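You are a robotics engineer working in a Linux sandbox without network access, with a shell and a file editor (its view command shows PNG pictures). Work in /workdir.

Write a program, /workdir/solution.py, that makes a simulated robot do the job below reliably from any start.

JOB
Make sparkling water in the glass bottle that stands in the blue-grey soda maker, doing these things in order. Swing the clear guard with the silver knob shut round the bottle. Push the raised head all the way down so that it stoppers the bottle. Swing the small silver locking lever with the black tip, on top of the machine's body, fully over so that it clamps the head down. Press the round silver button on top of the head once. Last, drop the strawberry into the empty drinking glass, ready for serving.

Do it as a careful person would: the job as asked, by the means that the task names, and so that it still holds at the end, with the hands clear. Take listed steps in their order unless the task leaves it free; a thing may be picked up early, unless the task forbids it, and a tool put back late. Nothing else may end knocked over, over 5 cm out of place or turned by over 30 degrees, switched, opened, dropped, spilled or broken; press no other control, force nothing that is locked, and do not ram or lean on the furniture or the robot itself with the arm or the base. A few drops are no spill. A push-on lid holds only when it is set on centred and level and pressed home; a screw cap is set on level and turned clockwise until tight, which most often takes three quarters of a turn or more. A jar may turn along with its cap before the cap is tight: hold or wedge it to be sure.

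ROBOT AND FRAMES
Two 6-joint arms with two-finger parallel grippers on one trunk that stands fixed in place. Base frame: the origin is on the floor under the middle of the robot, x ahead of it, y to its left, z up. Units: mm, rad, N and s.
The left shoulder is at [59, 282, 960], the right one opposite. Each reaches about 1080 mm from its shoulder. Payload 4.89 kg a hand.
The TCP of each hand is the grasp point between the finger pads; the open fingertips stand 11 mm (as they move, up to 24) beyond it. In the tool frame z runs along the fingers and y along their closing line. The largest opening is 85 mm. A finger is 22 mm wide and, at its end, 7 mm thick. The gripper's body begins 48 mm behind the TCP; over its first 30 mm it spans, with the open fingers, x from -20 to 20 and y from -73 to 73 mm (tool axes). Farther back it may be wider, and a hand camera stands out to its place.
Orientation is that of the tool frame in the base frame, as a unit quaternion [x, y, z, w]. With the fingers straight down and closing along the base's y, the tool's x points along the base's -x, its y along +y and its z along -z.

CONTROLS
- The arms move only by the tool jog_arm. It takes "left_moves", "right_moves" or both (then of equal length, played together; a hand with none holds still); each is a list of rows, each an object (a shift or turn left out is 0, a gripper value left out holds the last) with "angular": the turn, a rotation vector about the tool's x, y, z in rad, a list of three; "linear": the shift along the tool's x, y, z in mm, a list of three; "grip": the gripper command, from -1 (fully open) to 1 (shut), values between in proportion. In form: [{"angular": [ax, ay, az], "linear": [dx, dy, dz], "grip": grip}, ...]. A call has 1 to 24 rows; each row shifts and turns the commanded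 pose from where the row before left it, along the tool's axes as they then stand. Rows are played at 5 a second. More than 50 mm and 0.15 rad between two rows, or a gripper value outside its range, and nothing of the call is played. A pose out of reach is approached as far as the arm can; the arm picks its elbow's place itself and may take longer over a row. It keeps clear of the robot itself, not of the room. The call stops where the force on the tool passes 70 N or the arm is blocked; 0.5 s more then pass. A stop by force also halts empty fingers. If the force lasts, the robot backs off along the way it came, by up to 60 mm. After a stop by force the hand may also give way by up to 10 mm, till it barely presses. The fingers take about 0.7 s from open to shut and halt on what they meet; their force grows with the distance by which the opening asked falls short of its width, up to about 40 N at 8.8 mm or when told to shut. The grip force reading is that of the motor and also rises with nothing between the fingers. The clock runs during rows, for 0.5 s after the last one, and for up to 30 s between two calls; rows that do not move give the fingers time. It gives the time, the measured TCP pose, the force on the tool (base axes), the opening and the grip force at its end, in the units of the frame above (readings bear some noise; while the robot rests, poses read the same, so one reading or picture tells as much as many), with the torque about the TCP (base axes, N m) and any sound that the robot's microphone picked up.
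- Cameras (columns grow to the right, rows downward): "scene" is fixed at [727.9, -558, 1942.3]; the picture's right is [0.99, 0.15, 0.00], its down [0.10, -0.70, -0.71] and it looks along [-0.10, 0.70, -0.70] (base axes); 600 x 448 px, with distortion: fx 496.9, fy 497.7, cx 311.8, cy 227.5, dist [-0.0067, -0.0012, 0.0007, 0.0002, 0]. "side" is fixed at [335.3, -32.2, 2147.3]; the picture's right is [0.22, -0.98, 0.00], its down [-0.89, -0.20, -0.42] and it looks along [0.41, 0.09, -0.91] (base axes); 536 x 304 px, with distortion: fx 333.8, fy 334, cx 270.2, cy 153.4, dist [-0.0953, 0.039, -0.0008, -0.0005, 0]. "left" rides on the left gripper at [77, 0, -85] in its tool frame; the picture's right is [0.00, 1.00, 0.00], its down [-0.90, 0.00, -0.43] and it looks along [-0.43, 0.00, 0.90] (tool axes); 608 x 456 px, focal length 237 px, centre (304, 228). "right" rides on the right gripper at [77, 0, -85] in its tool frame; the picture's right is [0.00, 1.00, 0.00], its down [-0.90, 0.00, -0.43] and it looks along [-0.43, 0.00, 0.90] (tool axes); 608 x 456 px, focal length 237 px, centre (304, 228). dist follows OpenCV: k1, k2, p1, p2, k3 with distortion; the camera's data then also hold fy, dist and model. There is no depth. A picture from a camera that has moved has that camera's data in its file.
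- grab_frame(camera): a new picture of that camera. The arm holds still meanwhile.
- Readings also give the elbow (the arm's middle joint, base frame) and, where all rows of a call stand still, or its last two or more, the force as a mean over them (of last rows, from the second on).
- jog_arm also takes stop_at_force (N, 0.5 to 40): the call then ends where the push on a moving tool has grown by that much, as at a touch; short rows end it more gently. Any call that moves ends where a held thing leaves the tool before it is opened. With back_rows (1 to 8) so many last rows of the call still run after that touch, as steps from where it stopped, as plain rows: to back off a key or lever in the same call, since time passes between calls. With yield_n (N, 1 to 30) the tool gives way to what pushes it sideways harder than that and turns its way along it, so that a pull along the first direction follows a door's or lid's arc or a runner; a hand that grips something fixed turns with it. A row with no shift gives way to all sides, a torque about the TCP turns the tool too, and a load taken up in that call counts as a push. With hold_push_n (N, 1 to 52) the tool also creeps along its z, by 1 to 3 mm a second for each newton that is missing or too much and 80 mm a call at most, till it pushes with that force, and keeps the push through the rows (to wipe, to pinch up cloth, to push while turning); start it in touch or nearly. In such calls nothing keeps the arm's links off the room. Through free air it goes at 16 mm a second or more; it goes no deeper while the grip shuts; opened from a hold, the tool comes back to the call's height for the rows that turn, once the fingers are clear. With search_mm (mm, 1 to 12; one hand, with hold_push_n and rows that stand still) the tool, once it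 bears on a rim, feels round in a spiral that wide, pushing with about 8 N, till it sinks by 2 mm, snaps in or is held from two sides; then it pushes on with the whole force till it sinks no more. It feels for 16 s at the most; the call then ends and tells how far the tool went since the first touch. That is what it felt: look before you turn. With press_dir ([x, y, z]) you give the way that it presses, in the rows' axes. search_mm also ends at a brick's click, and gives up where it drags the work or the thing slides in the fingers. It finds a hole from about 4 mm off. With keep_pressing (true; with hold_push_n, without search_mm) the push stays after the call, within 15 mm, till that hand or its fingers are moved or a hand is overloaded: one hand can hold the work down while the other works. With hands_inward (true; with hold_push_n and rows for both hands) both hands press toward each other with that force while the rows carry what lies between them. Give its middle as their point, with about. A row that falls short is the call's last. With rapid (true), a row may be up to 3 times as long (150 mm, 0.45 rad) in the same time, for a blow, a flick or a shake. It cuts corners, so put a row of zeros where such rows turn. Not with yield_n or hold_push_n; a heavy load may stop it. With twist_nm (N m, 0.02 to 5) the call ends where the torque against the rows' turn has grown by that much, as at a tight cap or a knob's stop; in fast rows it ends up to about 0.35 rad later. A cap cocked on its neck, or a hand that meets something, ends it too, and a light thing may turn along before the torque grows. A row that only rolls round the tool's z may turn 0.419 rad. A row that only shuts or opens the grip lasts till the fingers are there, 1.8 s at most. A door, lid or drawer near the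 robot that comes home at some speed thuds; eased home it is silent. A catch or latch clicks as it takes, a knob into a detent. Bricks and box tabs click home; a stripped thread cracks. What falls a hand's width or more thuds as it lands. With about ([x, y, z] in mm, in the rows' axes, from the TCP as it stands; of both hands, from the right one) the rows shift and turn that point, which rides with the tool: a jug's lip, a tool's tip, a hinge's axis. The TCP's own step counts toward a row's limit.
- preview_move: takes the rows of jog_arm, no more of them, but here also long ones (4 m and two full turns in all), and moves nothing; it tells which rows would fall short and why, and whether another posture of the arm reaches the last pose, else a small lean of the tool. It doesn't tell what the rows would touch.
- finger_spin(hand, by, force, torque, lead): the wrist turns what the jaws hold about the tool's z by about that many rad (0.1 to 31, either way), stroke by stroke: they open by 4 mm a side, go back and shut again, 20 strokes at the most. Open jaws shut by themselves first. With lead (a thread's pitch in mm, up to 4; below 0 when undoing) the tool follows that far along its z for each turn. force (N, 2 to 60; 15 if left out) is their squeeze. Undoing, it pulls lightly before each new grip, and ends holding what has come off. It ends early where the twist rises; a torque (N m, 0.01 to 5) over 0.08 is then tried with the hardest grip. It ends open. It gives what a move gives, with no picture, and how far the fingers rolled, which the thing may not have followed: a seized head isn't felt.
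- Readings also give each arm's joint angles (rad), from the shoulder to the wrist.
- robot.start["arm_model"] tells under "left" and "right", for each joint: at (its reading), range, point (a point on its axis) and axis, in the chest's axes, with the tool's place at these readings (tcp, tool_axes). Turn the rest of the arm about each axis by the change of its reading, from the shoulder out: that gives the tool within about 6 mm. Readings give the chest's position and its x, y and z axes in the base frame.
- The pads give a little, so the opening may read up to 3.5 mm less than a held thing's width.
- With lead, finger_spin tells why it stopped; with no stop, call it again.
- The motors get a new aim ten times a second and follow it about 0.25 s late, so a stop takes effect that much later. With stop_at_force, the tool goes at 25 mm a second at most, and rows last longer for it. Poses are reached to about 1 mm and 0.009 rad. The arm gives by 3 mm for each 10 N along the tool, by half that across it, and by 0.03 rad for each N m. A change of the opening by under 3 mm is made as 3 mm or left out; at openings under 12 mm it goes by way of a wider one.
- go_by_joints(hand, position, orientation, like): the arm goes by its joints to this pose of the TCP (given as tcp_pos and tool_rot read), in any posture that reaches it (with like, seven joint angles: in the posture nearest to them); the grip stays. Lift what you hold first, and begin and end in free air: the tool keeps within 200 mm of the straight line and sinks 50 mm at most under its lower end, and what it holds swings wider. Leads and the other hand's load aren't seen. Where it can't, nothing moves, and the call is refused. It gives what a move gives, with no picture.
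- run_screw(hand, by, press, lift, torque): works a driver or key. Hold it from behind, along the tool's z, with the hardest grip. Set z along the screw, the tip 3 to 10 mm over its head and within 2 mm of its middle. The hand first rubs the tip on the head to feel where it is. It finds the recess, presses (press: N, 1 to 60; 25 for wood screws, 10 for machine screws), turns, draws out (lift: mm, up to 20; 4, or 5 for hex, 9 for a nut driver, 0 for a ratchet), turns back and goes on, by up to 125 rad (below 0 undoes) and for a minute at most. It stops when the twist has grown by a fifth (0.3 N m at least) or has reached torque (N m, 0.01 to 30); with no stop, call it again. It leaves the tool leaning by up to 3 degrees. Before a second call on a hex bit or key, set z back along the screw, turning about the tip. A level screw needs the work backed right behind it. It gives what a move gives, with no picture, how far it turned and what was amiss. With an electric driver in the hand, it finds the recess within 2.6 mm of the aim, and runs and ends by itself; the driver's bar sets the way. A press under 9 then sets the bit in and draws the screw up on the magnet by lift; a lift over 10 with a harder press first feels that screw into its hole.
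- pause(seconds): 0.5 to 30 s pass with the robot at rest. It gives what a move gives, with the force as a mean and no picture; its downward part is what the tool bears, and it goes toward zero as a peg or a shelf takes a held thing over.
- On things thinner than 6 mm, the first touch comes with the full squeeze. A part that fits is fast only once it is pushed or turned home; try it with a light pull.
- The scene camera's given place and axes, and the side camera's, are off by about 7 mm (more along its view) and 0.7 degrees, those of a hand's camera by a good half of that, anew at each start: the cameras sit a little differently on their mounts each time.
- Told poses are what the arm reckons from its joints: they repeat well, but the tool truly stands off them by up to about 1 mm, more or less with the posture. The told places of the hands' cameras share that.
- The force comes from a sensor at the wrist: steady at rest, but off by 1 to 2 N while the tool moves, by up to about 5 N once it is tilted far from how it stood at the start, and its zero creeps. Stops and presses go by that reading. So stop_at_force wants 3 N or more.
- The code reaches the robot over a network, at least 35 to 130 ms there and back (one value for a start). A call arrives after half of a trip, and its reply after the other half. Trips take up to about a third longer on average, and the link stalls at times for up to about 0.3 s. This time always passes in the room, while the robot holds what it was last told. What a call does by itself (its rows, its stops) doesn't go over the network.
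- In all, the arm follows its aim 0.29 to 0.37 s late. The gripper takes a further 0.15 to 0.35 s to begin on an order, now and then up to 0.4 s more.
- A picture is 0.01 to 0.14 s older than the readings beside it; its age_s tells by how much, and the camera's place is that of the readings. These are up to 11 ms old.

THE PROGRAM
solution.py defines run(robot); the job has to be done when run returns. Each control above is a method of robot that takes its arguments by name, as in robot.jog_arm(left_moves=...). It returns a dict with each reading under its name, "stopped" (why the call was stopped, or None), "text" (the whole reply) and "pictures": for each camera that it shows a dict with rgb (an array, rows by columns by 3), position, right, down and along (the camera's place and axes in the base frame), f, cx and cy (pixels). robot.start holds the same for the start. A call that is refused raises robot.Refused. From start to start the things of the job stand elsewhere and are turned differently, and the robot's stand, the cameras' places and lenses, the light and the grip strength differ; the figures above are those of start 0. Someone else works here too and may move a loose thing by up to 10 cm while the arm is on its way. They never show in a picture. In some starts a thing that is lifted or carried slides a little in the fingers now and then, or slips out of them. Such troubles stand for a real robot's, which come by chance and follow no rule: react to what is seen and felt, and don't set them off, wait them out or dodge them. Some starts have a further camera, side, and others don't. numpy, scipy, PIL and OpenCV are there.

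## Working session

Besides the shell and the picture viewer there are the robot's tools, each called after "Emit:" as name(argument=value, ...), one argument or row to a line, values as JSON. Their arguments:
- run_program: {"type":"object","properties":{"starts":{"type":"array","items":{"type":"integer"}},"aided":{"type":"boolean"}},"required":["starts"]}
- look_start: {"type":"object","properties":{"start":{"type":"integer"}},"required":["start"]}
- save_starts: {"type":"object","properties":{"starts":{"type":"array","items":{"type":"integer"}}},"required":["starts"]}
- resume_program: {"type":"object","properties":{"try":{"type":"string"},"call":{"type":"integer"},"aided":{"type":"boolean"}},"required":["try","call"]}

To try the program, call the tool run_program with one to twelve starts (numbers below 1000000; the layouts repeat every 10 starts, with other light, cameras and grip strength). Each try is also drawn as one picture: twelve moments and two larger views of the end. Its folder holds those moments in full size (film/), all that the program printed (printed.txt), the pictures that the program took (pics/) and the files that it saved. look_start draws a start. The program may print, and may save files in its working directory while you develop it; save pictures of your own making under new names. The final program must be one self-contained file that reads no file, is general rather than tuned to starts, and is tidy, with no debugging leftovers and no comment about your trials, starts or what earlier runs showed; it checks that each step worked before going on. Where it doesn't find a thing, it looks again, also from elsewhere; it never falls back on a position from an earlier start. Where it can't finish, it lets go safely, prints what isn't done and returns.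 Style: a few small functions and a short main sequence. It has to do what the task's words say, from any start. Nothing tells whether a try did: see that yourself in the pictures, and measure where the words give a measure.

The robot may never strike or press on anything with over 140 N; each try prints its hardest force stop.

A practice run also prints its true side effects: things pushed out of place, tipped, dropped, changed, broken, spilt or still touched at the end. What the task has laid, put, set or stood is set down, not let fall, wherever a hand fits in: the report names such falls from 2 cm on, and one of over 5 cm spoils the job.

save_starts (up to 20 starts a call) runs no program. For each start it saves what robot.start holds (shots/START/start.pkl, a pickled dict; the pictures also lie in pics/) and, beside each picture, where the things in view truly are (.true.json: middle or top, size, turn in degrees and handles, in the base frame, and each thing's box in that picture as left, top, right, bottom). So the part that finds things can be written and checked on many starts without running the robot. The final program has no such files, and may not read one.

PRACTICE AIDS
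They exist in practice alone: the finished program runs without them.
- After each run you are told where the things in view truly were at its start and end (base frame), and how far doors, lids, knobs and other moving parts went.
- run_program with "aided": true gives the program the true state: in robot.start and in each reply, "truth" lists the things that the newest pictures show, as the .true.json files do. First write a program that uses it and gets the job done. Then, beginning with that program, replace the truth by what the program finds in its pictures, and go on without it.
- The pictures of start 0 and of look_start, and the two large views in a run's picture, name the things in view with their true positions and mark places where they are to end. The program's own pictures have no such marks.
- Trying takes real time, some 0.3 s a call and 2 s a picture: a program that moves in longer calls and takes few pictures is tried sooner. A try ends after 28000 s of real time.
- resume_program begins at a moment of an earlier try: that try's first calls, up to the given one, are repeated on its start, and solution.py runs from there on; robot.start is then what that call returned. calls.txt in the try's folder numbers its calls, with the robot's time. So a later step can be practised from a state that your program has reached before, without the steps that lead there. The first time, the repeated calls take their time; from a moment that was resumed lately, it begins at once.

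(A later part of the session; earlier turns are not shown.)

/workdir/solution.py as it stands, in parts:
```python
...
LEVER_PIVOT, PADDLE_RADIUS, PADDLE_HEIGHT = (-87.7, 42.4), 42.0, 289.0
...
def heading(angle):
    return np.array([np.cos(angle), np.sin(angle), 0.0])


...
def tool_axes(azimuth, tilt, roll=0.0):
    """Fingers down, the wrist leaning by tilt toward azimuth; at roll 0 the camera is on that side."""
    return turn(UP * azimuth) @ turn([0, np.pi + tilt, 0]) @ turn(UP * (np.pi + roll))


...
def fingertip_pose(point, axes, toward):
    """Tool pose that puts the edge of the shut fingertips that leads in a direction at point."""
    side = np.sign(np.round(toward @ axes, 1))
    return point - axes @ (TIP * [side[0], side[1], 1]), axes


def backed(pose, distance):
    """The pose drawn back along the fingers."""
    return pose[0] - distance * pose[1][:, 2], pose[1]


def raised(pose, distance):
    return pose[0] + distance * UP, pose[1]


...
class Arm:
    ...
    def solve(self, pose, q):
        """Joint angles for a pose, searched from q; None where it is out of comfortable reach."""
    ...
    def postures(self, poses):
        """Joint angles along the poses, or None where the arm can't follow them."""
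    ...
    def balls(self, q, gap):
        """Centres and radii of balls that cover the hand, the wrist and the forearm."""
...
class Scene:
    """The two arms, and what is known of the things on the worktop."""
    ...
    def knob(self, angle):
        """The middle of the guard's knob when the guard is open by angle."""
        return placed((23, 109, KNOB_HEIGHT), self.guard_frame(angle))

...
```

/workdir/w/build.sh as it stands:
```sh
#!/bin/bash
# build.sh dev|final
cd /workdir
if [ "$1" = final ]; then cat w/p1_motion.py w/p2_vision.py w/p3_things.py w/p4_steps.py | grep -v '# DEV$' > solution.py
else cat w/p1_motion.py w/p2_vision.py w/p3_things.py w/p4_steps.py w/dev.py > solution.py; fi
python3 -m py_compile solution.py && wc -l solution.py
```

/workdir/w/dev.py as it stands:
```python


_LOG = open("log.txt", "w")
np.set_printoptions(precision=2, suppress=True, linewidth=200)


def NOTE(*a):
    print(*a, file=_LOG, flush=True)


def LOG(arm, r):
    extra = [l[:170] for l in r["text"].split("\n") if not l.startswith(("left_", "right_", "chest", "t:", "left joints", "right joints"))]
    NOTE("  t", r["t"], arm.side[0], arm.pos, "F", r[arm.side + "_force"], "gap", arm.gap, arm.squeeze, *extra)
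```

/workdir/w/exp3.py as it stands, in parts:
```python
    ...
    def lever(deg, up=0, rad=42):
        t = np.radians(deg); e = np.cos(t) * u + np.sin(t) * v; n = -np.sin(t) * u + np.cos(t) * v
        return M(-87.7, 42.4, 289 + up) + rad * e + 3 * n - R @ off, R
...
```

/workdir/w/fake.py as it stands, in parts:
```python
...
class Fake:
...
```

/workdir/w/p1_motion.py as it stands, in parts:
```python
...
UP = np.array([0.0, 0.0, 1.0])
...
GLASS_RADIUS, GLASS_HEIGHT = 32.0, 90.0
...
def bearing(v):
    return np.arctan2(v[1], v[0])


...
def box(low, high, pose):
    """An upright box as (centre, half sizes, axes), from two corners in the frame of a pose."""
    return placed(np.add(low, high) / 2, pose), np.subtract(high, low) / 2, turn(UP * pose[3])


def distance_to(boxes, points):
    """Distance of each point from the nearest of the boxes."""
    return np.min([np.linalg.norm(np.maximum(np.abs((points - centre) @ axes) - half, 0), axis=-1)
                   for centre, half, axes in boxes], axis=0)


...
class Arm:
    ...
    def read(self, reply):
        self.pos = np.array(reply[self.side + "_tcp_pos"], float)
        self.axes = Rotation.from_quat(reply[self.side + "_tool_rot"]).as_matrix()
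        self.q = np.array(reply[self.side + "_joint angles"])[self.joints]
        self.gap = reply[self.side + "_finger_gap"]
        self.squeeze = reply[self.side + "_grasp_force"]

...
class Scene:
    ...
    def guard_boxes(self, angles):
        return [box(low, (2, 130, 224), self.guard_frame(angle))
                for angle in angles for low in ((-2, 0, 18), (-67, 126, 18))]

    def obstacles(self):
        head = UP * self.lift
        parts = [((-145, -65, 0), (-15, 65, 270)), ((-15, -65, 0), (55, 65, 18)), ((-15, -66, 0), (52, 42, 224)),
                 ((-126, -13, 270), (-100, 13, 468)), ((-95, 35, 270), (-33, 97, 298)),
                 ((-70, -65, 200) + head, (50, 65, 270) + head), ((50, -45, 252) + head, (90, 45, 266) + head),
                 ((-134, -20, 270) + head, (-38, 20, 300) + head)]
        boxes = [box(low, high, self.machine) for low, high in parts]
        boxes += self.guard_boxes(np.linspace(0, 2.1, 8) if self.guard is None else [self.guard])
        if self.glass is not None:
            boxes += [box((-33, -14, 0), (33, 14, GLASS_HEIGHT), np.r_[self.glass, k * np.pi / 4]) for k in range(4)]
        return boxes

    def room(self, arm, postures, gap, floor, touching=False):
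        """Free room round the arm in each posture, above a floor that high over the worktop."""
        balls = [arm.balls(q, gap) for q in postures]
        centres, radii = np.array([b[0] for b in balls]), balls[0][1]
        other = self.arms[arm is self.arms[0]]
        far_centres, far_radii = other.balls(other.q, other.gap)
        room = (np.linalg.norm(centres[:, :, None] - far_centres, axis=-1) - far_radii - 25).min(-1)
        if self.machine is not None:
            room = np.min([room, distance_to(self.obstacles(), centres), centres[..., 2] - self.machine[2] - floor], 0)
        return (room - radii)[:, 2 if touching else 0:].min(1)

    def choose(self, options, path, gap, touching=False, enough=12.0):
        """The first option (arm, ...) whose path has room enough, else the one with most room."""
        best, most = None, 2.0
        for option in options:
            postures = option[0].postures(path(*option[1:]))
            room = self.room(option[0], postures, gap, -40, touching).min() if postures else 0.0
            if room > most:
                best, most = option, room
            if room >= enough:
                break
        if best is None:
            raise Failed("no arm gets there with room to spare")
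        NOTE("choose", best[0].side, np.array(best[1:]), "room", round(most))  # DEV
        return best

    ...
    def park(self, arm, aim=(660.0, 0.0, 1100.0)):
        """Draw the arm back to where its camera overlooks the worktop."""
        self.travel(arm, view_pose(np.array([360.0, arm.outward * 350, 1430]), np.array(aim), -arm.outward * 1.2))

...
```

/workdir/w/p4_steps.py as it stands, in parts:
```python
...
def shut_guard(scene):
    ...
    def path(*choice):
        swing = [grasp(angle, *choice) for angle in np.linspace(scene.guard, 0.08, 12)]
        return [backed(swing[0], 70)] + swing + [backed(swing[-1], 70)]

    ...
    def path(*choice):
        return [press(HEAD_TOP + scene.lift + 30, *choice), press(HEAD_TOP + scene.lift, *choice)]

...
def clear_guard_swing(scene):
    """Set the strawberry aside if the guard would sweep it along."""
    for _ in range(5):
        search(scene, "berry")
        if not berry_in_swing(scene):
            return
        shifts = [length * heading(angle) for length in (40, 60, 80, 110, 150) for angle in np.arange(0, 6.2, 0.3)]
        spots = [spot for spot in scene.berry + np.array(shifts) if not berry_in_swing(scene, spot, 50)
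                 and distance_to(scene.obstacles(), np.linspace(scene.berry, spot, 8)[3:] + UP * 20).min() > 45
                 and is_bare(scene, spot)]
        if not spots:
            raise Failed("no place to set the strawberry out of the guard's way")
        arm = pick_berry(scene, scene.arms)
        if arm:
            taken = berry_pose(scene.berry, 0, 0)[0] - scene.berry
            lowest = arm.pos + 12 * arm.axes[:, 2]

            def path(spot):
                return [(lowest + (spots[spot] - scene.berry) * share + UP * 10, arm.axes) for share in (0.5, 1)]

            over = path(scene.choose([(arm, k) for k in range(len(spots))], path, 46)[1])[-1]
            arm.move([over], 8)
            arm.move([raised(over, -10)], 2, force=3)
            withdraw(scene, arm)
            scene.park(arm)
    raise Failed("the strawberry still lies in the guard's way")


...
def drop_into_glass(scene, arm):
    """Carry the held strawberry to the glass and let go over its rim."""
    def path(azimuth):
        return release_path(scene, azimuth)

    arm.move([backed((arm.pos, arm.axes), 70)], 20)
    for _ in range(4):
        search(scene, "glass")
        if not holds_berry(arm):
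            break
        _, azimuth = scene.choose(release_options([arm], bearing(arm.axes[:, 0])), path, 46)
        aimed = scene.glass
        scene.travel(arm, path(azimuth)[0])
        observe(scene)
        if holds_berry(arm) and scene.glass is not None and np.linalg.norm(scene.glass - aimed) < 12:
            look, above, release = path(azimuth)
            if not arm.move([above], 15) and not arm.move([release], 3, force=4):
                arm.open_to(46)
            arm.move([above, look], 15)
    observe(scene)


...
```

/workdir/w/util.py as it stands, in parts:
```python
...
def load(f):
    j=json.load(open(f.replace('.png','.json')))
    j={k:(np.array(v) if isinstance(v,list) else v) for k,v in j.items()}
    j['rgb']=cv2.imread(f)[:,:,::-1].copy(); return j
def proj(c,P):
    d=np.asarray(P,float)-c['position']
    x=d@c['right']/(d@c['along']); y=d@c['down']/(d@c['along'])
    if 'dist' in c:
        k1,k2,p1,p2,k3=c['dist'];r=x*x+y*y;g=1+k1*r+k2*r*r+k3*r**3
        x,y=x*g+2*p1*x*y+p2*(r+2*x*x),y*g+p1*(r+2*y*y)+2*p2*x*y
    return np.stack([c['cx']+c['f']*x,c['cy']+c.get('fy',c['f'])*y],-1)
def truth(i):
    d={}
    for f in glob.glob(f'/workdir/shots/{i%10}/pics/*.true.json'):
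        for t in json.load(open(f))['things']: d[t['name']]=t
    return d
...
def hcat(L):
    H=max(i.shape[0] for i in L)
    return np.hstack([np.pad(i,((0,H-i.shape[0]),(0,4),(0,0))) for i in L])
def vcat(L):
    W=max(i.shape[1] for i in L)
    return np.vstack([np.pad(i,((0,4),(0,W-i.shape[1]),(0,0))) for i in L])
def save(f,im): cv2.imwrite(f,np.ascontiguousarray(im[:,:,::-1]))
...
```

```bash
cd /workdir && cat w/fake.py w/t6.py w/util.py; ls runs; cat shots/5/pics/*scene*.true.json | head -c 3000
```

```text
"""Kinematic stand-in for the robot, for checking plans offline."""
import pickle, numpy as np, cv2
from scipy.spatial.transform import Rotation
from util import truth
class Fake:
    Refused=RuntimeError
    def __init__(s,i,ns):
        s.start=pickle.load(open(f'/workdir/shots/{i}/start.pkl','rb')); s.start['truth']=list(truth(i).values())
        s.st={k:v for k,v in s.start.items() if k!='pictures'}; s.arm={k:ns['Arm'](s,k) for k in('left','right')}; s.rows=0
    def jog_arm(s,left_moves=None,right_moves=None,**kw):
        side='left' if left_moves else 'right'; a=s.arm[side]
        for r in left_moves or right_moves:
            s.rows+=1
            assert np.linalg.norm(r.get('linear',0))<=50 and np.linalg.norm(r.get('angular',0))<=.15
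            a.pos=a.pos+a.axes@np.array(r.get('linear',[0,0,0.]));a.axes=a.axes@cv2.Rodrigues(np.array(r.get('angular',[0,0,0.])))[0]
            if 'grip' in r: s.st[side+'_finger_gap']=42.5*(1-r['grip'])
            q=a.solve((a.pos,a.axes),a.q)
            if q is None: print('   fake: out of comfortable reach',side,a.pos)
            else: a.q=q
        s.st[side+'_tcp_pos']=a.pos;s.st[side+'_tool_rot']=Rotation.from_matrix(a.axes).as_quat();s.st[side+'_joint angles']=np.insert(a.q,2,0)
        return dict(s.st)
    def grab_frame(s,camera): return dict(s.st,pictures=s.start['pictures'])
import sys,time; sys.path.insert(0,'w')
from fake import Fake
ns={};exec(open('solution.py').read(),ns)
for i in map(int,sys.argv[1:]):
    t=time.time();f=Fake(i,ns);print('== start',i);ns['run'](f);print('rows',f.rows,'cpu',round(time.time()-t,1))
import sys; sys.path.insert(0,'/workdir/w')
import json, numpy as np, cv2, pickle, glob
from lib0 import unit, UP
np.set_printoptions(precision=2,suppress=True,linewidth=160)
def load(f):
    j=json.load(open(f.replace('.png','.json')))
    j={k:(np.array(v) if isinstance(v,list) else v) for k,v in j.items()}
    j['rgb']=cv2.imread(f)[:,:,::-1].copy(); return j
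def proj(c,P):
    d=np.asarray(P,float)-c['position']
    x=d@c['right']/(d@c['along']); y=d@c['down']/(d@c['along'])
    if 'dist' in c:
        k1,k2,p1,p2,k3=c['dist'];r=x*x+y*y;g=1+k1*r+k2*r*r+k3*r**3
        x,y=x*g+2*p1*x*y+p2*(r+2*x*x),y*g+p1*(r+2*y*y)+2*p2*x*y
    return np.stack([c['cx']+c['f']*x,c['cy']+c.get('fy',c['f'])*y],-1)
def truth(i):
    d={}
    for f in glob.glob(f'/workdir/shots/{i%10}/pics/*.true.json'):
        for t in json.load(open(f))['things']: d[t['name']]=t
    return d
def mframe(i):
    B=np.array(truth(i)['soda maker button']['centre']);B[2]=952
    u=unit([-1,1,0]);v=np.cross(UP,u)
    return B,np.array([u,v,UP])
def rect(c,i,axis,val,ra,rb,s=3,g=20):
    B,A=mframe(i)
    a=np.arange(ra[0],ra[1],1/s);b=np.arange(rb[1],rb[0],-1/s)
    aa,bb=np.meshgrid(a,b);L=[aa,bb];L.insert(axis,aa*0+val)
    uv=proj(c,B+np.stack(L,-1)@A).astype(np.float32)
    im=cv2.remap(c['rgb'],uv[...,0],uv[...,1],cv2.INTER_CUBIC)
    im=(255*(im/255.)**0.75).astype(np.uint8);o=im.copy()
    for x in range(-400,600,g):
        if ra[0]<=x<ra[1]:
            X=int((x-ra[0])*s);cv2.line(o,(X,0),(X,im.shape[0]),(255,255,0),1);cv2.putText(im,str(x),(X+2,12),0,.4,(255,0,0),1);cv2.putText(o,str(x),(X+2,12),0,.4,(255,0,0),1)
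        if rb[0]<=x<rb[1]:
            Y=int((rb[1]-x)*s);cv2.line(o,(0,Y),(im.shape[1],Y),(255,255,0),1);cv2.putText(im,str(x),(2,Y-2),0,.4,(255,0,0),1);cv2.putText(o,str(x),(2,Y-2),0,.4,(255,0,0),1)
    return cv2.addWeighted(im,.7,o,.3,0)
def hcat(L):
    H=max(i.shape[0] for i in L)
    return np.hstack([np.pad(i,((0,H-i.shape[0]),(0,4),(0,0))) for i in L])
def vcat(L):
    W=max(i.shape[1] for i in L)
    return np.vstack([np.pad(i,((0,4),(0,W-i.shape[1]),(0,0))) for i in L])
def save(f,im): cv2.imwrite(f,np.ascontiguousarray(im[:,:,::-1]))
def views(i,run='007'):
    fs=sorted(glob.glob(f'/workdir/runs/{run}_start{i}/pics/*.png'))
    out=[]
    for f in fs:
        if '/000_' in f: continue
        c=load(f); c['name']=f.split('_')[-1][:-4]; out.append(c)
    return out
002_start0
003_start0
004_start0
005_start0
006_start0
007_start0
007_start1
007_start2
007_start3
007_start4
007_start5
007_start6
007_start7
007_start8
007_start9
008_start20
008_start25
{"time_s": 0.0, "things": [{"name": "soda maker guard", "centre": [677.0, 120.0, 1073.0], "handles": [[685.0, 161.0, 1072.0]], "moves": "turns", "axis": [0.0, 0.0, -1.0], "pivot": [745.0, 66.0, 952.0], "now": 90.0, "shut_open": [0.0, 120.0], "box": [293, 238, 366, 316]}, {"name": "soda maker head", "centre": [745.0, -24.0, 1349.0], "handles": [[677.0, 45.0, 1364.0]], "moves": "slides", "axis": [0.0, 0.0, 1.0], "now": 153.7, "shut_open": [0.0, 155.0], "box": [330, 194, 475, 308]}, {"name": "soda maker head lock", "centre": [750.0, -124.0, 1231.0], "handles": [[738.0, -136.0, 1242.0]], "moves": "turns", "axis": [0.0, 0.0, 1.0], "pivot": [768.0, -106.0, 1227.0], "now": 90.0, "shut_open": [0.0, 90.0], "box": [402, 315, 423, 350]}, {"name": "soda maker button", "centre": [735.0, -14.0, 1377.0], "handles": [[735.0, -14.0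, 1380.0]], "moves": "slides", "axis": [0.0, 0.0, -1.0], "now": -0.0, "shut_open": [0.0, 2.0], "box": [377, 217, 401, 236]}, {"name": "strawberry", "centre": [608.0, 58.0, 967.0], "size": [39.0, 34.0, 29.0], "yaw": 154.0, "tilt": 0, "foot_top_z": [952.0, 981.0], "box": [292, 328, 311, 345]}, {"name": "juice glass", "centre": [684.0, -145.0, 997.0], "size": [66.0, 64.0, 90.0], "yaw": -175.0, "tilt": 0, "foot_top_z": [952.0, 1042.0], "box": [352, 385, 388, 434]}, {"name": "cork", "centre": [700.0, -290.0, 972.0], "size": [24.0, 24.0, 40.0], "yaw": 135.0, "tilt": 0, "foot_top_z": [952.0, 992.0]}, {"name": "soda maker", "centre": [767.0, -46.0, 1186.0], "size": [130.0, 200.0, 468.0], "yaw": -135.0, "tilt": 0, "foot_top_z": [952.0, 1420.0], "box": [333, 228, 471, 411]}, {"name": "carafe", "centre": [742.0, -21.0, 1056.0], "size": [82.0, 82.0, 172.0], "yaw": -135.0, "tilt": 0, "foot_top_z": [970.0, 1142.0], "box": [355, 295, 399, 367]}]}
```

```bash
cd /workdir && python3 - <<'E'
import re
p='w/p1_motion.py';s=open(p).read()
s=s.replace('''    def obstacles(self):
        head''','''    def obstacles(self, guard):
        """Boxes round the glass and the machine, with its guard open by that angle (None: by any)."""
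        head''')
s=s.replace("np.linspace(0, 2.1, 8) if self.guard is None else [self.guard])","np.linspace(0, 2.1, 8) if guard is None else [guard])")
s=s.replace('''        """Free room round the arm in each posture, above a floor that high over the worktop."""
''','''        """Free room round the arm in each posture, above a floor that high over the worktop.

        For a hand that is touching the machine, the finger pads are left out and the guard counts as shut.
        """
''')
s=s.replace('''            room = np.min([room, distance_to(self.obstacles(), centres), centres[..., 2] - self.machine[2] - floor], 0)
''','''            things = distance_to(self.obstacles(0.0 if touching else self.guard), centres)
            room = np.min([room, things, centres[..., 2] - self.machine[2] - floor], axis=0)
''')
open(p,'w').write(s)
p='w/p4_steps.py';s=open(p).read()
s=s.replace("scene.obstacles()","scene.obstacles(scene.guard)")
open(p,'w').write(s)
E
cat > w/t7.py <<'E'
"""Plans of all steps offline, with the true places."""
import sys,time; sys.path.insert(0,'w')
import numpy as np
from fake import Fake
from util import truth
ns={};exec(open('solution.py').read(),ns)
ns['NOTE']=lambda *a: print('    ',*a) if a[0] in('choose',) or (a[0]=='way' and a[3]>0.3) else None
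ns['LOG']=lambda *a:None
for i in map(int,sys.argv[1:]):
    t=time.time();f=Fake(i,ns);f.st.update(stopped=None,text='');print('== start',i)
    T=truth(i);sc=ns['Scene'](f)
    M=np.r_[T['soda maker button']['centre'][:2],952,np.radians(135)]
    sc.machine=M;sc.guard=np.pi/2;sc.glass=np.r_[T['juice glass']['centre'][:2],952.];sc.berry=np.r_[T['strawberry']['centre'][:2],952.];sc.leaves=np.radians(T['strawberry']['yaw'])
    ns['observe']=lambda *a,**k:True
    ns['find_guard']=lambda *a:0.0
    ns['clear_guard_swing']=lambda *a:None
    ns['berry_in_swing']=lambda *a:False
    ns['holds_berry']=lambda a:True
    for a in sc.arms: sc.park(a)
    for name in('shut_guard','lower_head','lock_head','press_button','serve_berry'):
        print('  ',name)
        try: ns[name](sc)
        except ns['Failed'] as e: print('     Failed',e)
        if name=='lower_head': sc.lift=0
    print('rows',f.rows,'cpu',round(time.time()-t,1))
E
w/build.sh dev && python3 w/t7.py 0 1 2 3 4 5 6 7 8 9 2>&1 | uniq | cut -c1-150
```

```text
846 solution.py
== start 0
   shut_guard
     choose left [0.4 0. ] room 14
   lower_head
     choose left [-38.    0.    0.8] room 19
   lock_head
     choose right [-0.3   0.5  -1.57] room 3
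     Failed the lever did not come up against its stop
   press_button
     choose right [1.57 0.7  1.57] room 22
     Failed the button did not click
   serve_berry
     choose right [2.65 0.  ] room 46
     choose right [-0.35] room 4
     Failed the hand could not be lined up with the glass
rows 654 cpu 1.8
== start 1
   shut_guard
     choose left [0.6 0. ] room 30
   lower_head
     choose left [-38.    0.    0.8] room 19
   lock_head
     choose right [ 0.    0.5  -1.57] room 3
     Failed the lever did not come up against its stop
   press_button
     choose right [1.57 0.7  1.57] room 22
     Failed the button did not click
   serve_berry
     choose right [4.52 0.  ] room 46
     choose right [-2.51] room 4
     Failed the hand could not be lined up with the glass
rows 620 cpu 1.8
== start 2
   shut_guard
     choose left [0.6 0. ] room 30
   lower_head
     choose left [-38.    0.    0.8] room 19
   lock_head
     choose right [ 0.    0.5  -1.57] room 3
     Failed the lever did not come up against its stop
   press_button
     choose right [1.57 0.7  1.57] room 22
     Failed the button did not click
   serve_berry
     choose right [-3.02  0.  ] room 46
     choose right [-0.52] room 4
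     Failed the hand could not be lined up with the glass
rows 653 cpu 1.6
== start 3
   shut_guard
     choose left [0.6 0. ] room 30
   lower_head
     choose left [-38.    0.    0.8] room 19
   lock_head
     choose right [0.   0.5  1.57] room 3
     Failed the lever did not come up against its stop
   press_button
     choose right [1.57 0.7  1.57] room 22
     Failed the button did not click
   serve_berry
     choose right [4.21 0.45] room 18
     choose right [-2.33] room 4
     Failed the hand could not be lined up with the glass
rows 582 cpu 2.1
== start 4
   shut_guard
     Failed no arm gets there with room to spare
   lower_head
     choose left [-38.   0.   1.] room 14
   lock_head
     choose right [-0.3   0.5   1.57] room 3
     Failed the lever did not come up against its stop
   press_button
     choose right [1.57 0.7  1.57] room 22
     Failed the button did not click
   serve_berry
     choose right [1.85 0.  ] room 46
     Failed no arm gets there with room to spare
rows 454 cpu 1.3
== start 5
   shut_guard
     choose left [0.6 0. ] room 30
   lower_head
     choose left [-38.    0.    0.8] room 19
   lock_head
     choose right [0.   0.5  1.57] room 3
     Failed the lever did not come up against its stop
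   press_button
     choose right [1.57 0.7  1.57] room 22
     Failed the button did not click
   serve_berry
     choose right [2.69 0.25] room 42
     Failed no arm gets there with room to spare
rows 505 cpu 1.6
== start 6
   shut_guard
     choose left [0.6 0. ] room 30
   lower_head
     choose left [-38.    0.    0.8] room 19
   lock_head
     choose right [ 0.3   0.5  -1.57] room 3
     Failed the lever did not come up against its stop
   press_button
     choose right [1.57 0.7  1.57] room 22
     Failed the button did not click
   serve_berry
     choose right [-2.9  0. ] room 18
     Failed no arm gets there with room to spare
rows 562 cpu 2.2
== start 7
   shut_guard
     choose left [0.6 0. ] room 30
   lower_head
     choose left [-38.    0.    0.8] room 19
   lock_head
     choose right [ 0.    0.5  -1.57] room 3
     Failed the lever did not come up against its stop
   press_button
     choose right [1.57 0.7  1.57] room 22
     Failed the button did not click
   serve_berry
     choose right [-2.06  0.  ] room 20
     choose right [0.69] room 4
     Failed the hand could not be lined up with the glass
rows 662 cpu 1.6
== start 8
   shut_guard
     choose left [0.6 0. ] room 30
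   lower_head
     choose left [-38.    0.    0.8] room 19
   lock_head
     choose right [ 0.    0.5  -1.57] room 3
     Failed the lever did not come up against its stop
   press_button
     choose right [1.57 0.7  1.57] room 22
     Failed the button did not click
   serve_berry
     choose right [2.15 0.  ] room 46
     choose right [3.4] room 4
     choose right [-2.89] room 4
     Failed the hand could not be lined up with the glass
rows 680 cpu 2.3
== start 9
   shut_guard
     choose left [0.6 0. ] room 30
   lower_head
     choose left [-38.    0.    0.8] room 19
   lock_head
     choose right [0.   0.5  1.57] room 3
     Failed the lever did not come up against its stop
   press_button
     choose right [1.57 0.7  1.57] room 22
     Failed the button did not click
   serve_berry
     choose right [1.75 0.  ] room 27
     choose right [3.5] room 4
     choose right [-2.79] room 4
     Failed the hand could not be lined up with the glass
rows 614 cpu 2.4
```

```bash
cd /workdir && python3 - <<'E'
import sys; sys.path.insert(0,'w')
from util import *
for i in range(10):
    T=truth(i)
    print(i,'button',T['soda maker button']['centre'][:2],'glass',T['juice glass']['centre'][:2],'berry',T['strawberry']['centre'][:2],T['strawberry']['yaw'],'cork',T.get('cork',{}).get('centre',[0,0])[:2], [k for k in T if k not in('soda maker guard','soda maker head','soda maker head lock','soda maker button','strawberry','juice glass','cork','soda maker','carafe')])
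E
cat > w/t8.py <<'E'
import sys,time; sys.path.insert(0,'w')
import numpy as np
from fake import Fake
from util import truth
from itertools import product
ns={};exec(open('solution.py').read(),ns);globals().update({k:v for k,v in ns.items() if k[0]!='_'})
for i in map(int,sys.argv[1:]):
    f=Fake(i,ns);f.st.update(stopped=None,text='')
    T=truth(i);scene=Scene(f)
    scene.machine=np.r_[T['soda maker button']['centre'][:2],952,np.radians(135)];scene.guard=np.pi/2
    for a in scene.arms: scene.park(a)
    def grasp(angle, tilt, roll):
        return backed((scene.knob(angle), tool_axes(scene.machine[3] - angle, tilt, roll)), 17)
    for arm,tilt,roll in product(scene.arms[:1],(0.2,0.4,0.6,0.8,1.0,1.3),(0,np.pi)):
        swing = [grasp(angle, tilt,roll) for angle in np.linspace(scene.guard, 0.08, 12)]
        path=[backed(swing[0], 70)] + swing + [backed(swing[-1], 70)]
        print(i,arm.side,tilt,round(roll),''.join('.' if arm.solve(p,arm.zero) is not None else 'x' for p in path), end=' ')
        q=arm.postures(path)
        if q: print(scene.room(arm,q,45,-40,True).round(), 'elbow',np.array(q)[:,2].min().round(2))
        else: print()
E
python3 w/t8.py 0 4
```

```text
0 button [771.0, 21.0] glass [696.0, -120.0] berry [559.0, 24.0] 152.0 cork [735.0, -255.0] ['paper towel roll']
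1 button [735.0, 57.0] glass [585.0, -45.0] berry [499.0, 74.0] 79.0 cork [700.0, -219.0] ['paper towel roll']
2 button [700.0, 21.0] glass [611.0, -92.0] berry [436.0, -3.0] -173.0 cork [665.0, -255.0] []
3 button [700.0, 21.0] glass [464.0, -23.0] berry [598.0, -21.0] -74.0 cork [665.0, -255.0] []
4 button [806.0, 57.0] glass [797.0, -114.0] berry [601.0, 71.0] 106.0 cork [771.0, -219.0] ['paper towel roll']
5 button [735.0, -14.0] glass [684.0, -145.0] berry [608.0, 58.0] 154.0 cork [700.0, -290.0] []
6 button [665.0, 57.0] glass [695.0, -145.0] berry [521.0, 169.0] -166.0 cork [629.0, -219.0] []
7 button [735.0, -14.0] glass [502.0, -57.0] berry [556.0, -153.0] -118.0 cork [700.0, -290.0] []
8 button [735.0, -14.0] glass [748.0, -218.0] berry [441.0, 37.0] 123.0 cork [700.0, -290.0] []
9 button [735.0, -14.0] glass [614.0, -179.0] berry [570.0, 28.0] -80.0 cork [700.0, -290.0] []
0 left 0.2 0 .............. [67. 52. 52. 52. 52. 53. 52. 50. 42. 30. 17.  5. -5.  6.] elbow 0.74
0 left 0.2 3 .............. [67. 52. 52. 52. 52. 50. 38. 26. 13.  2. -4. -3. -3.  6.] elbow 0.74
0 left 0.4 0 .............. [80. 61. 61. 61. 61. 61. 62. 61. 57. 51. 39. 27. 14. 52.] elbow 0.51
0 left 0.4 3 .............. [80. 61. 61. 61. 61. 61. 57. 47. 36. 25. 15.  8.  5. 16.] elbow 0.51
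0 left 0.6 0 x............. 
0 left 0.6 3 x............. 
0 left 0.8 0 x............. 
0 left 0.8 3 x............. 
0 left 1.0 0 xx............ 
0 left 1.0 3 xx............ 
0 left 1.3 0 xx.....xx..... 
0 left 1.3 3 xx.....xx..... 
4 left 0.2 0 .............. [67. 52. 52. 53. 52. 53. 52. 50. 42. 30. 17.  5. -5.  6.] elbow 0.57
4 left 0.2 3 .............. [66. 52. 52. 53. 52. 50. 38. 26. 13.  2. -4. -3. -3.  6.] elbow 0.56
4 left 0.4 0 x............. 
4 left 0.4 3 x............. 
4 left 0.6 0 x............. 
4 left 0.6 3 x............. 
4 left 0.8 0 xx............ 
4 left 0.8 3 xx............ 
4 left 1.0 0 xx............ 
4 left 1.0 3 xx............ 
4 left 1.3 0 xxx.....x..... 
4 left 1.3 3 xxx.....x..... 
```

View /workdir/start0/pics/000_scene.png

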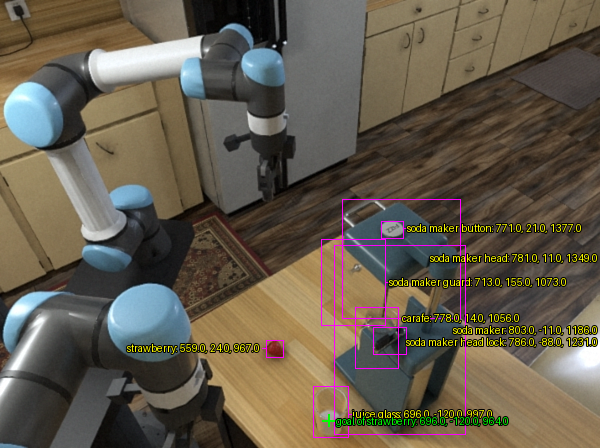

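```bash
cd /workdir && cat > w/t9.py <<'E'
import sys,time; sys.path.insert(0,'w')
import numpy as np
from fake import Fake
from util import truth
from itertools import product
ns={};exec(open('solution.py').read(),ns);globals().update({k:v for k,v in ns.items() if k[0]!='_'})
for i in map(int,sys.argv[1:]):
    f=Fake(i,ns);f.st.update(stopped=None,text='')
    T=truth(i);scene=Scene(f)
    scene.machine=np.r_[T['soda maker button']['centre'][:2],952,np.radians(135)];scene.guard=0;scene.lift=0
    for a in scene.arms: scene.park(a)
    def push(angle, swing, tilt, roll):
        yaw = scene.machine[3]
        point = (scene.point(*LEVER_PIVOT, PADDLE_HEIGHT) + PADDLE_RADIUS * heading(yaw + angle)
                 + 3 * heading(yaw + angle + np.pi / 2))
        return fingertip_pose(point, tool_axes(yaw + np.pi / 2 + swing, tilt, roll), heading(yaw - np.pi / 4))
    for arm,*ch in product(scene.arms[1:],(0,-.3,.3),(.7,.5),(np.pi/2,-np.pi/2)):
        arc = [push(angle, *ch) for angle in np.linspace(1.83, 0.12, 13)]
        q=arm.postures([raised(arc[0],50)]+arc)
        if not q: print(np.array(ch),'x');continue
        B=[arm.balls(k,0) for k in q];C=np.array([b[0] for b in B]);R=B[0][1]
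        D=np.array([distance_to([b],C)-R for b in scene.obstacles(0.)])
        print(np.array(ch),'per ball',D.min((0,1)).round()[:16].astype(int),'box',D.min(1).argmin(0)[:16])
E
python3 w/t9.py 0; grep -n "lever\|lock" -i runs/004_start0/printed.txt | head; ls w
```

```text
[0.   0.7  1.57] per ball [-11 -11   4  -3  22   6  53  31  62  96 136 168 193  36  77  62] box [4 4 4 4 4 4 4 4 4 4 4 3 3 4 4 4]
[ 0.    0.7  -1.57] per ball [-11 -11  -3   4   6  22  31  53  62  96 136 168 193  36  70  64] box [4 4 4 4 4 4 4 4 4 4 4 3 3 4 4 4]
[0.   0.5  1.57] per ball [-11 -11   9   3  28  15  50  37  70  91 109 133 157  45  78  70] box [4 4 4 4 4 4 3 4 4 3 3 3 3 4 4 4]
[ 0.    0.5  -1.57] per ball [-11 -11   3   9  15  28  37  50  70  91 109 133 157  45  75  72] box [4 4 4 4 4 4 4 3 4 3 3 3 3 4 3 4]
[-0.3   0.7   1.57] per ball [-11 -11   4  -3  22   6  53  30  61  95 135 174 205  36  66  68] box [4 4 4 4 4 4 4 4 4 4 4 4 3 4 4 4]
[-0.3   0.7  -1.57] per ball [-11 -11  -3   4   6  22  30  53  61  95 135 174 205  36  73  67] box [4 4 4 4 4 4 4 4 4 4 4 4 3 4 4 4]
[-0.3   0.5   1.57] per ball [-11 -11   9   3  28  15  56  37  70 101 120 143 168  45  71  74] box [4 4 4 4 4 4 3 4 4 3 3 3 3 4 4 4]
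[-0.3   0.5  -1.57] per ball [-11 -11   3   9  15  28  37  56  70 101 120 143 168  45  77  75] box [4 4 4 4 4 4 4 3 4 3 3 3 3 4 4 4]
[0.3  0.7  1.57] per ball [-11 -11   4  -3  22   4  53  26  58  92 128 153 177  34  72  60] box [4 4 4 4 4 4 4 4 4 4 3 3 3 4 4 4]
[ 0.3   0.7  -1.57] per ball [-11 -11  -3   4   4  22  26  53  58  92 128 153 177  34  68  65] box [4 4 4 4 4 4 4 4 4 4 3 3 3 4 3 4]
[0.3  0.5  1.57] per ball [-11 -11   9   3  28  15  44  34  63  78  96 119 144  44  79  58] box [4 4 4 4 4 4 3 4 3 3 3 3 3 4 4 3]
[ 0.3   0.5  -1.57] per ball [-11 -11   3   9  15  28  34  44  63  78  96 119 144  44  49  72] box [4 4 4 4 4 4 4 3 3 3 3 3 3 4 3 4]
a.png
build.sh
calib.pkl
dev.py
exp1.py
exp2.py
exp3.py
exp4.py
exp5.py
exp6.py
fake.py
lib0.py
m_left.png
m_right.png
m_scene.png
m_side.png
mont.py
p1_motion.py
p2_vision.py
p3_things.py
p4_steps.py
t1.py
t10.py
t11.py
t2.py
t3.py
t4.py
t5.py
t6.py
t7.py
t8.py
t9.py
util.py
z1.png
```

```bash
cd /workdir && python3 - <<'E'
p='w/p1_motion.py';s=open(p).read()
a=s.index('    def obstacles(self');b=s.index('    def choose(')
s=s[:a]+'''    def obstacles(self, touching=False):
        """Boxes round the glass and the machine; for a hand that is touching them, less the guard and the lever."""
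        head = UP * self.lift
        parts = [((-145, -65, 0), (-15, 65, 270)), ((-15, -65, 0), (55, 65, 18)), ((-15, -66, 0), (52, 66, 224)),
                 ((-70, -65, 200) + head, (50, 65, 270) + head), ((50, -45, 252) + head, (90, 45, 266) + head),
                 ((-134, -20, 270) + head, (-38, 20, 300) + head), ((-126, -13, 270), (-100, 13, 468))]
        boxes = [box(low, high, self.machine) for low, high in parts]
        if not touching:
            boxes.append(box((-95, 35, 270), (-33, 97, 298), self.machine))
            boxes += self.guard_boxes(np.linspace(0, 2.1, 8) if self.guard is None else [self.guard])
        if self.glass is not None:
            boxes += [box((-33, -14, 0), (33, 14, GLASS_HEIGHT), np.r_[self.glass, k * np.pi / 4]) for k in range(4)]
        return boxes

    def room(self, arm, postures, gap, floor, touching=False):
        """Free room round the arm in each posture, above a floor that high; touching, the pads need none."""
        balls = [arm.balls(q, gap) for q in postures]
        centres, radii = np.array([b[0] for b in balls]), balls[0][1]
        other = self.arms[arm is self.arms[0]]
        far_centres, far_radii = other.balls(other.q, other.gap)
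        room = (np.linalg.norm(centres[:, :, None] - far_centres, axis=-1) - far_radii - 25).min(-1)
        if self.machine is not None:
            things = distance_to(self.obstacles(touching), centres)
            room = np.min([room, things, centres[..., 2] - self.machine[2] - floor], axis=0)
        return (room - radii)[:, 2 if touching else 0:].min(1)

'''+s[b:]
open(p,'w').write(s)
p='w/p4_steps.py';s=open(p).read()
s=s.replace("scene.obstacles(scene.guard)","scene.obstacles()")
s=s.replace("return [backed(swing[0], 70)] + swing + [backed(swing[-1], 70)]","return [raised(backed(swing[0], 15), 50)] + swing + [backed(swing[-1], 70)]")
s=s.replace("bearing(arm.axes[:, 0])), path, 46)","bearing(arm.axes[:, 0])), path, 46, touching=True)")
open(p,'w').write(s)
E
w/build.sh dev && python3 w/t7.py 0 1 2 3 4 5 6 7 8 9 2>&1 | grep -v "did not\|lined up with the glass" | uniq | cut -c1-150 | tr -s ' ' | tr '\n' ' ' | sed 's/== /\n/g'
```

```text
844 solution.py

start 0  shut_guard  choose left [0.6 0. ] room 30  fake: out of comfortable reach left [ 754.82 229.68 1143.8 ]  lower_head  choose left [-38. 0. 0.8] room 19  lock_head  choose right [0. 0.7 1.57] room 29  press_button  choose right [1.57 0.7 1.57] room 25  serve_berry  choose right [2.65 0. ] room 46  choose right [2.65] room 17 rows 571 cpu 1.1 
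start 1  shut_guard  choose left [0.6 0. ] room 30  lower_head  choose left [-38. 0. 0.8] room 19  lock_head  choose right [0. 0.7 1.57] room 29  press_button  choose right [1.57 0.7 1.57] room 25  serve_berry  choose right [4.52 0. ] room 46  choose right [-1.76] room 27 rows 568 cpu 0.8 
start 2  shut_guard  choose left [0.6 0. ] room 30  lower_head  choose left [-38. 0. 0.8] room 19  lock_head  choose right [0. 0.7 1.57] room 29  press_button  choose right [1.57 0.7 1.57] room 25  serve_berry  choose right [-3.02 0. ] room 46  choose right [-4.02] room 12  choose right [2.26] room 12 rows 574 cpu 0.6 
start 3  shut_guard  choose left [0.6 0. ] room 30  lower_head  choose left [-38. 0. 0.8] room 19  lock_head  choose right [0. 0.7 1.57] room 29  press_button  choose right [1.57 0.7 1.57] room 25  serve_berry  choose right [4.21 0.45] room 18  choose right [-2.08] room 27 rows 577 cpu 1.1 
start 4  shut_guard  choose left [0.4 0. ] room 14  fake: out of comfortable reach left [ 779.04 254.9 1152.13]  lower_head  choose left [-38. 0. 1.] room 14  lock_head  choose right [0. 0.7 1.57] room 29  press_button  choose right [1.57 0.7 1.57] room 25  serve_berry  choose right [1.85 0. ] room 46  choose right [-0.15] room 5  way right spread 0.37 rows 66  choose right [-0.15] room 5 rows 653 cpu 3.4 
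start 5  shut_guard  choose left [0.6 0. ] room 30  lower_head  choose left [-38. 0. 0.8] room 19  lock_head  choose right [0. 0.7 1.57] room 29  press_button  choose right [1.57 0.7 1.57] room 25  serve_berry  choose right [2.69 0.25] room 42  Failed no arm gets there with room to spare rows 497 cpu 0.9 
start 6  shut_guard  choose left [0.6 0. ] room 30  lower_head  choose left [-38. 0. 0.8] room 19  lock_head  choose right [0. 0.7 1.57] room 29  press_button  choose right [1.57 0.7 1.57] room 25  serve_berry  choose right [-2.9 0. ] room 18  choose right [-4.15] room 10  way right spread 0.57 rows 25  choose right [2.14] room 10 rows 611 cpu 2.6 
start 7  shut_guard  choose left [0.6 0. ] room 30  lower_head  choose left [-38. 0. 0.8] room 19  lock_head  choose right [0. 0.7 1.57] room 29  press_button  choose right [1.57 0.7 1.57] room 25  serve_berry  choose right [-2.06 0. ] room 20  choose right [-2.06] room 27 rows 559 cpu 0.5 
start 8  shut_guard  choose left [0.6 0. ] room 30  lower_head  choose left [-38. 0. 0.8] room 19  lock_head  choose right [0. 0.7 1.57] room 29  press_button  choose right [1.57 0.7 1.57] room 25  serve_berry  choose right [2.15 0. ] room 46  choose right [2.15] room 11 rows 594 cpu 1.2 
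start 9  shut_guard  choose left [0.6 0. ] room 30  lower_head  choose left [-38. 0. 0.8] room 19  lock_head  choose right [0. 0.7 1.57] room 29  press_button  choose right [1.57 0.7 1.57] room 25  serve_berry  choose right [1.75 0. ] room 27  choose right [1.75] room 27 rows 585 cpu 0.9 
```

```bash
cd /workdir && ls runs/008_start25/pics/*.png | tr '\n' ' '; ls runs/008_start25/film; cat runs/008_start25/calls.txt | cut -c1-100 | sed -n 25,75p
```

```text
runs/008_start25/pics/000_left.png runs/008_start25/pics/000_right.png runs/008_start25/pics/000_scene.png runs/008_start25/pics/000_side.png runs/008_start25/pics/004_scene.png runs/008_start25/pics/005_right.png runs/008_start25/pics/006_left.png runs/008_start25/pics/007_side.png runs/008_start25/pics/010_left.png runs/008_start25/pics/013_left.png runs/008_start25/pics/017_right.png runs/008_start25/pics/020_right.png runs/008_start25/pics/022_scene.png runs/008_start25/pics/023_right.png runs/008_start25/pics/024_left.png runs/008_start25/pics/025_side.png runs/008_start25/pics/031_scene.png runs/008_start25/pics/032_right.png runs/008_start25/pics/033_left.png runs/008_start25/pics/034_side.png runs/008_start25/pics/046_scene.png runs/008_start25/pics/047_right.png runs/008_start25/pics/048_left.png runs/008_start25/pics/049_side.png runs/008_start25/pics/053_scene.png runs/008_start25/pics/054_right.png runs/008_start25/pics/055_left.png runs/008_start25/pics/056_side.png runs/008_start25/pics/070_scene.png runs/008_start25/pics/071_right.png runs/008_start25/pics/072_left.png runs/008_start25/pics/073_side.png runs/008_start25/pics/077_scene.png runs/008_start25/pics/078_right.png runs/008_start25/pics/079_left.png runs/008_start25/pics/080_side.png runs/008_start25/pics/096_scene.png runs/008_start25/pics/097_right.png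 runs/008_start25/pics/098_left.png runs/008_start25/pics/099_side.png 00_0s.png
01_7s.png
02_28s.png
03_36s.png
04_50s.png
05_63s.png
06_73s.png
07_86s.png
08_101s.png
09_108s.png
10_124s.png
11_132s.png
25 49.7 s grab_frame
26 49.8 s grab_frame
27 50.0 s grab_frame
28 53.9 s jog_arm
29 56.8 s jog_arm
30 58.1 s jog_arm
31 59.6 s jog_arm
32 61.1 s jog_arm
33 62.6 s jog_arm
34 63.9 s jog_arm
35 65.4 s jog_arm
36 67.1 s jog_arm
37 67.2 s grab_frame
38 67.4 s grab_frame
39 67.5 s grab_frame
40 67.6 s grab_frame
41 71.8 s jog_arm
42 73.0 s jog_arm
43 73.1 s grab_frame
44 73.2 s grab_frame
45 73.3 s grab_frame
46 73.5 s grab_frame
47 77.2 s jog_arm
48 80.1 s jog_arm
49 81.4 s jog_arm
50 83.0 s jog_arm
51 84.4 s jog_arm
52 86.0 s jog_arm
53 87.3 s jog_arm
54 88.5 s jog_arm
55 89.8 s jog_arm
56 91.5 s jog_arm
57 91.6 s grab_frame
58 91.7 s grab_frame
59 91.9 s grab_frame
60 92.0 s grab_frame
61 95.8 s jog_arm
62 100.9 s jog_arm
63 101.0 s grab_frame
64 101.1 s grab_frame
65 101.2 s grab_frame
66 101.3 s grab_frame
67 105.2 s jog_arm
68 108.1 s jog_arm
69 109.4 s jog_arm
70 110.9 s jog_arm
71 112.4 s jog_arm
72 113.9 s jog_arm
73 115.4 s jog_arm
74 116.5 s jog_arm
75 118.8 s jog_arm
```

```bash
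cd /workdir && python3 - <<'E'
import sys; sys.path.insert(0,'w')
from util import *
out=[]
for n in ('033_left','048_left','055_left','072_left','079_left','098_left'):
    c=load(f'runs/008_start25/pics/{n}.png')
    P=np.array([608,58,967.]) if n<'09' else np.array([552,28,967.])
    u=proj(c,P); s=8
    x0,y0=int(u[0])-45,int(u[1])-45
    im=cv2.resize(c['rgb'][max(y0,0):y0+90,max(x0,0):x0+90],None,fx=5,fy=5,interpolation=cv2.INTER_CUBIC)
    cv2.circle(im,(int((u[0]-x0)*5),int((u[1]-y0)*5)),4,(255,255,0),-1)
    out.append(im)
save('w/a.png',vcat([hcat(out[:3]),hcat(out[3:])]))
E
```

```text
(no output)
```

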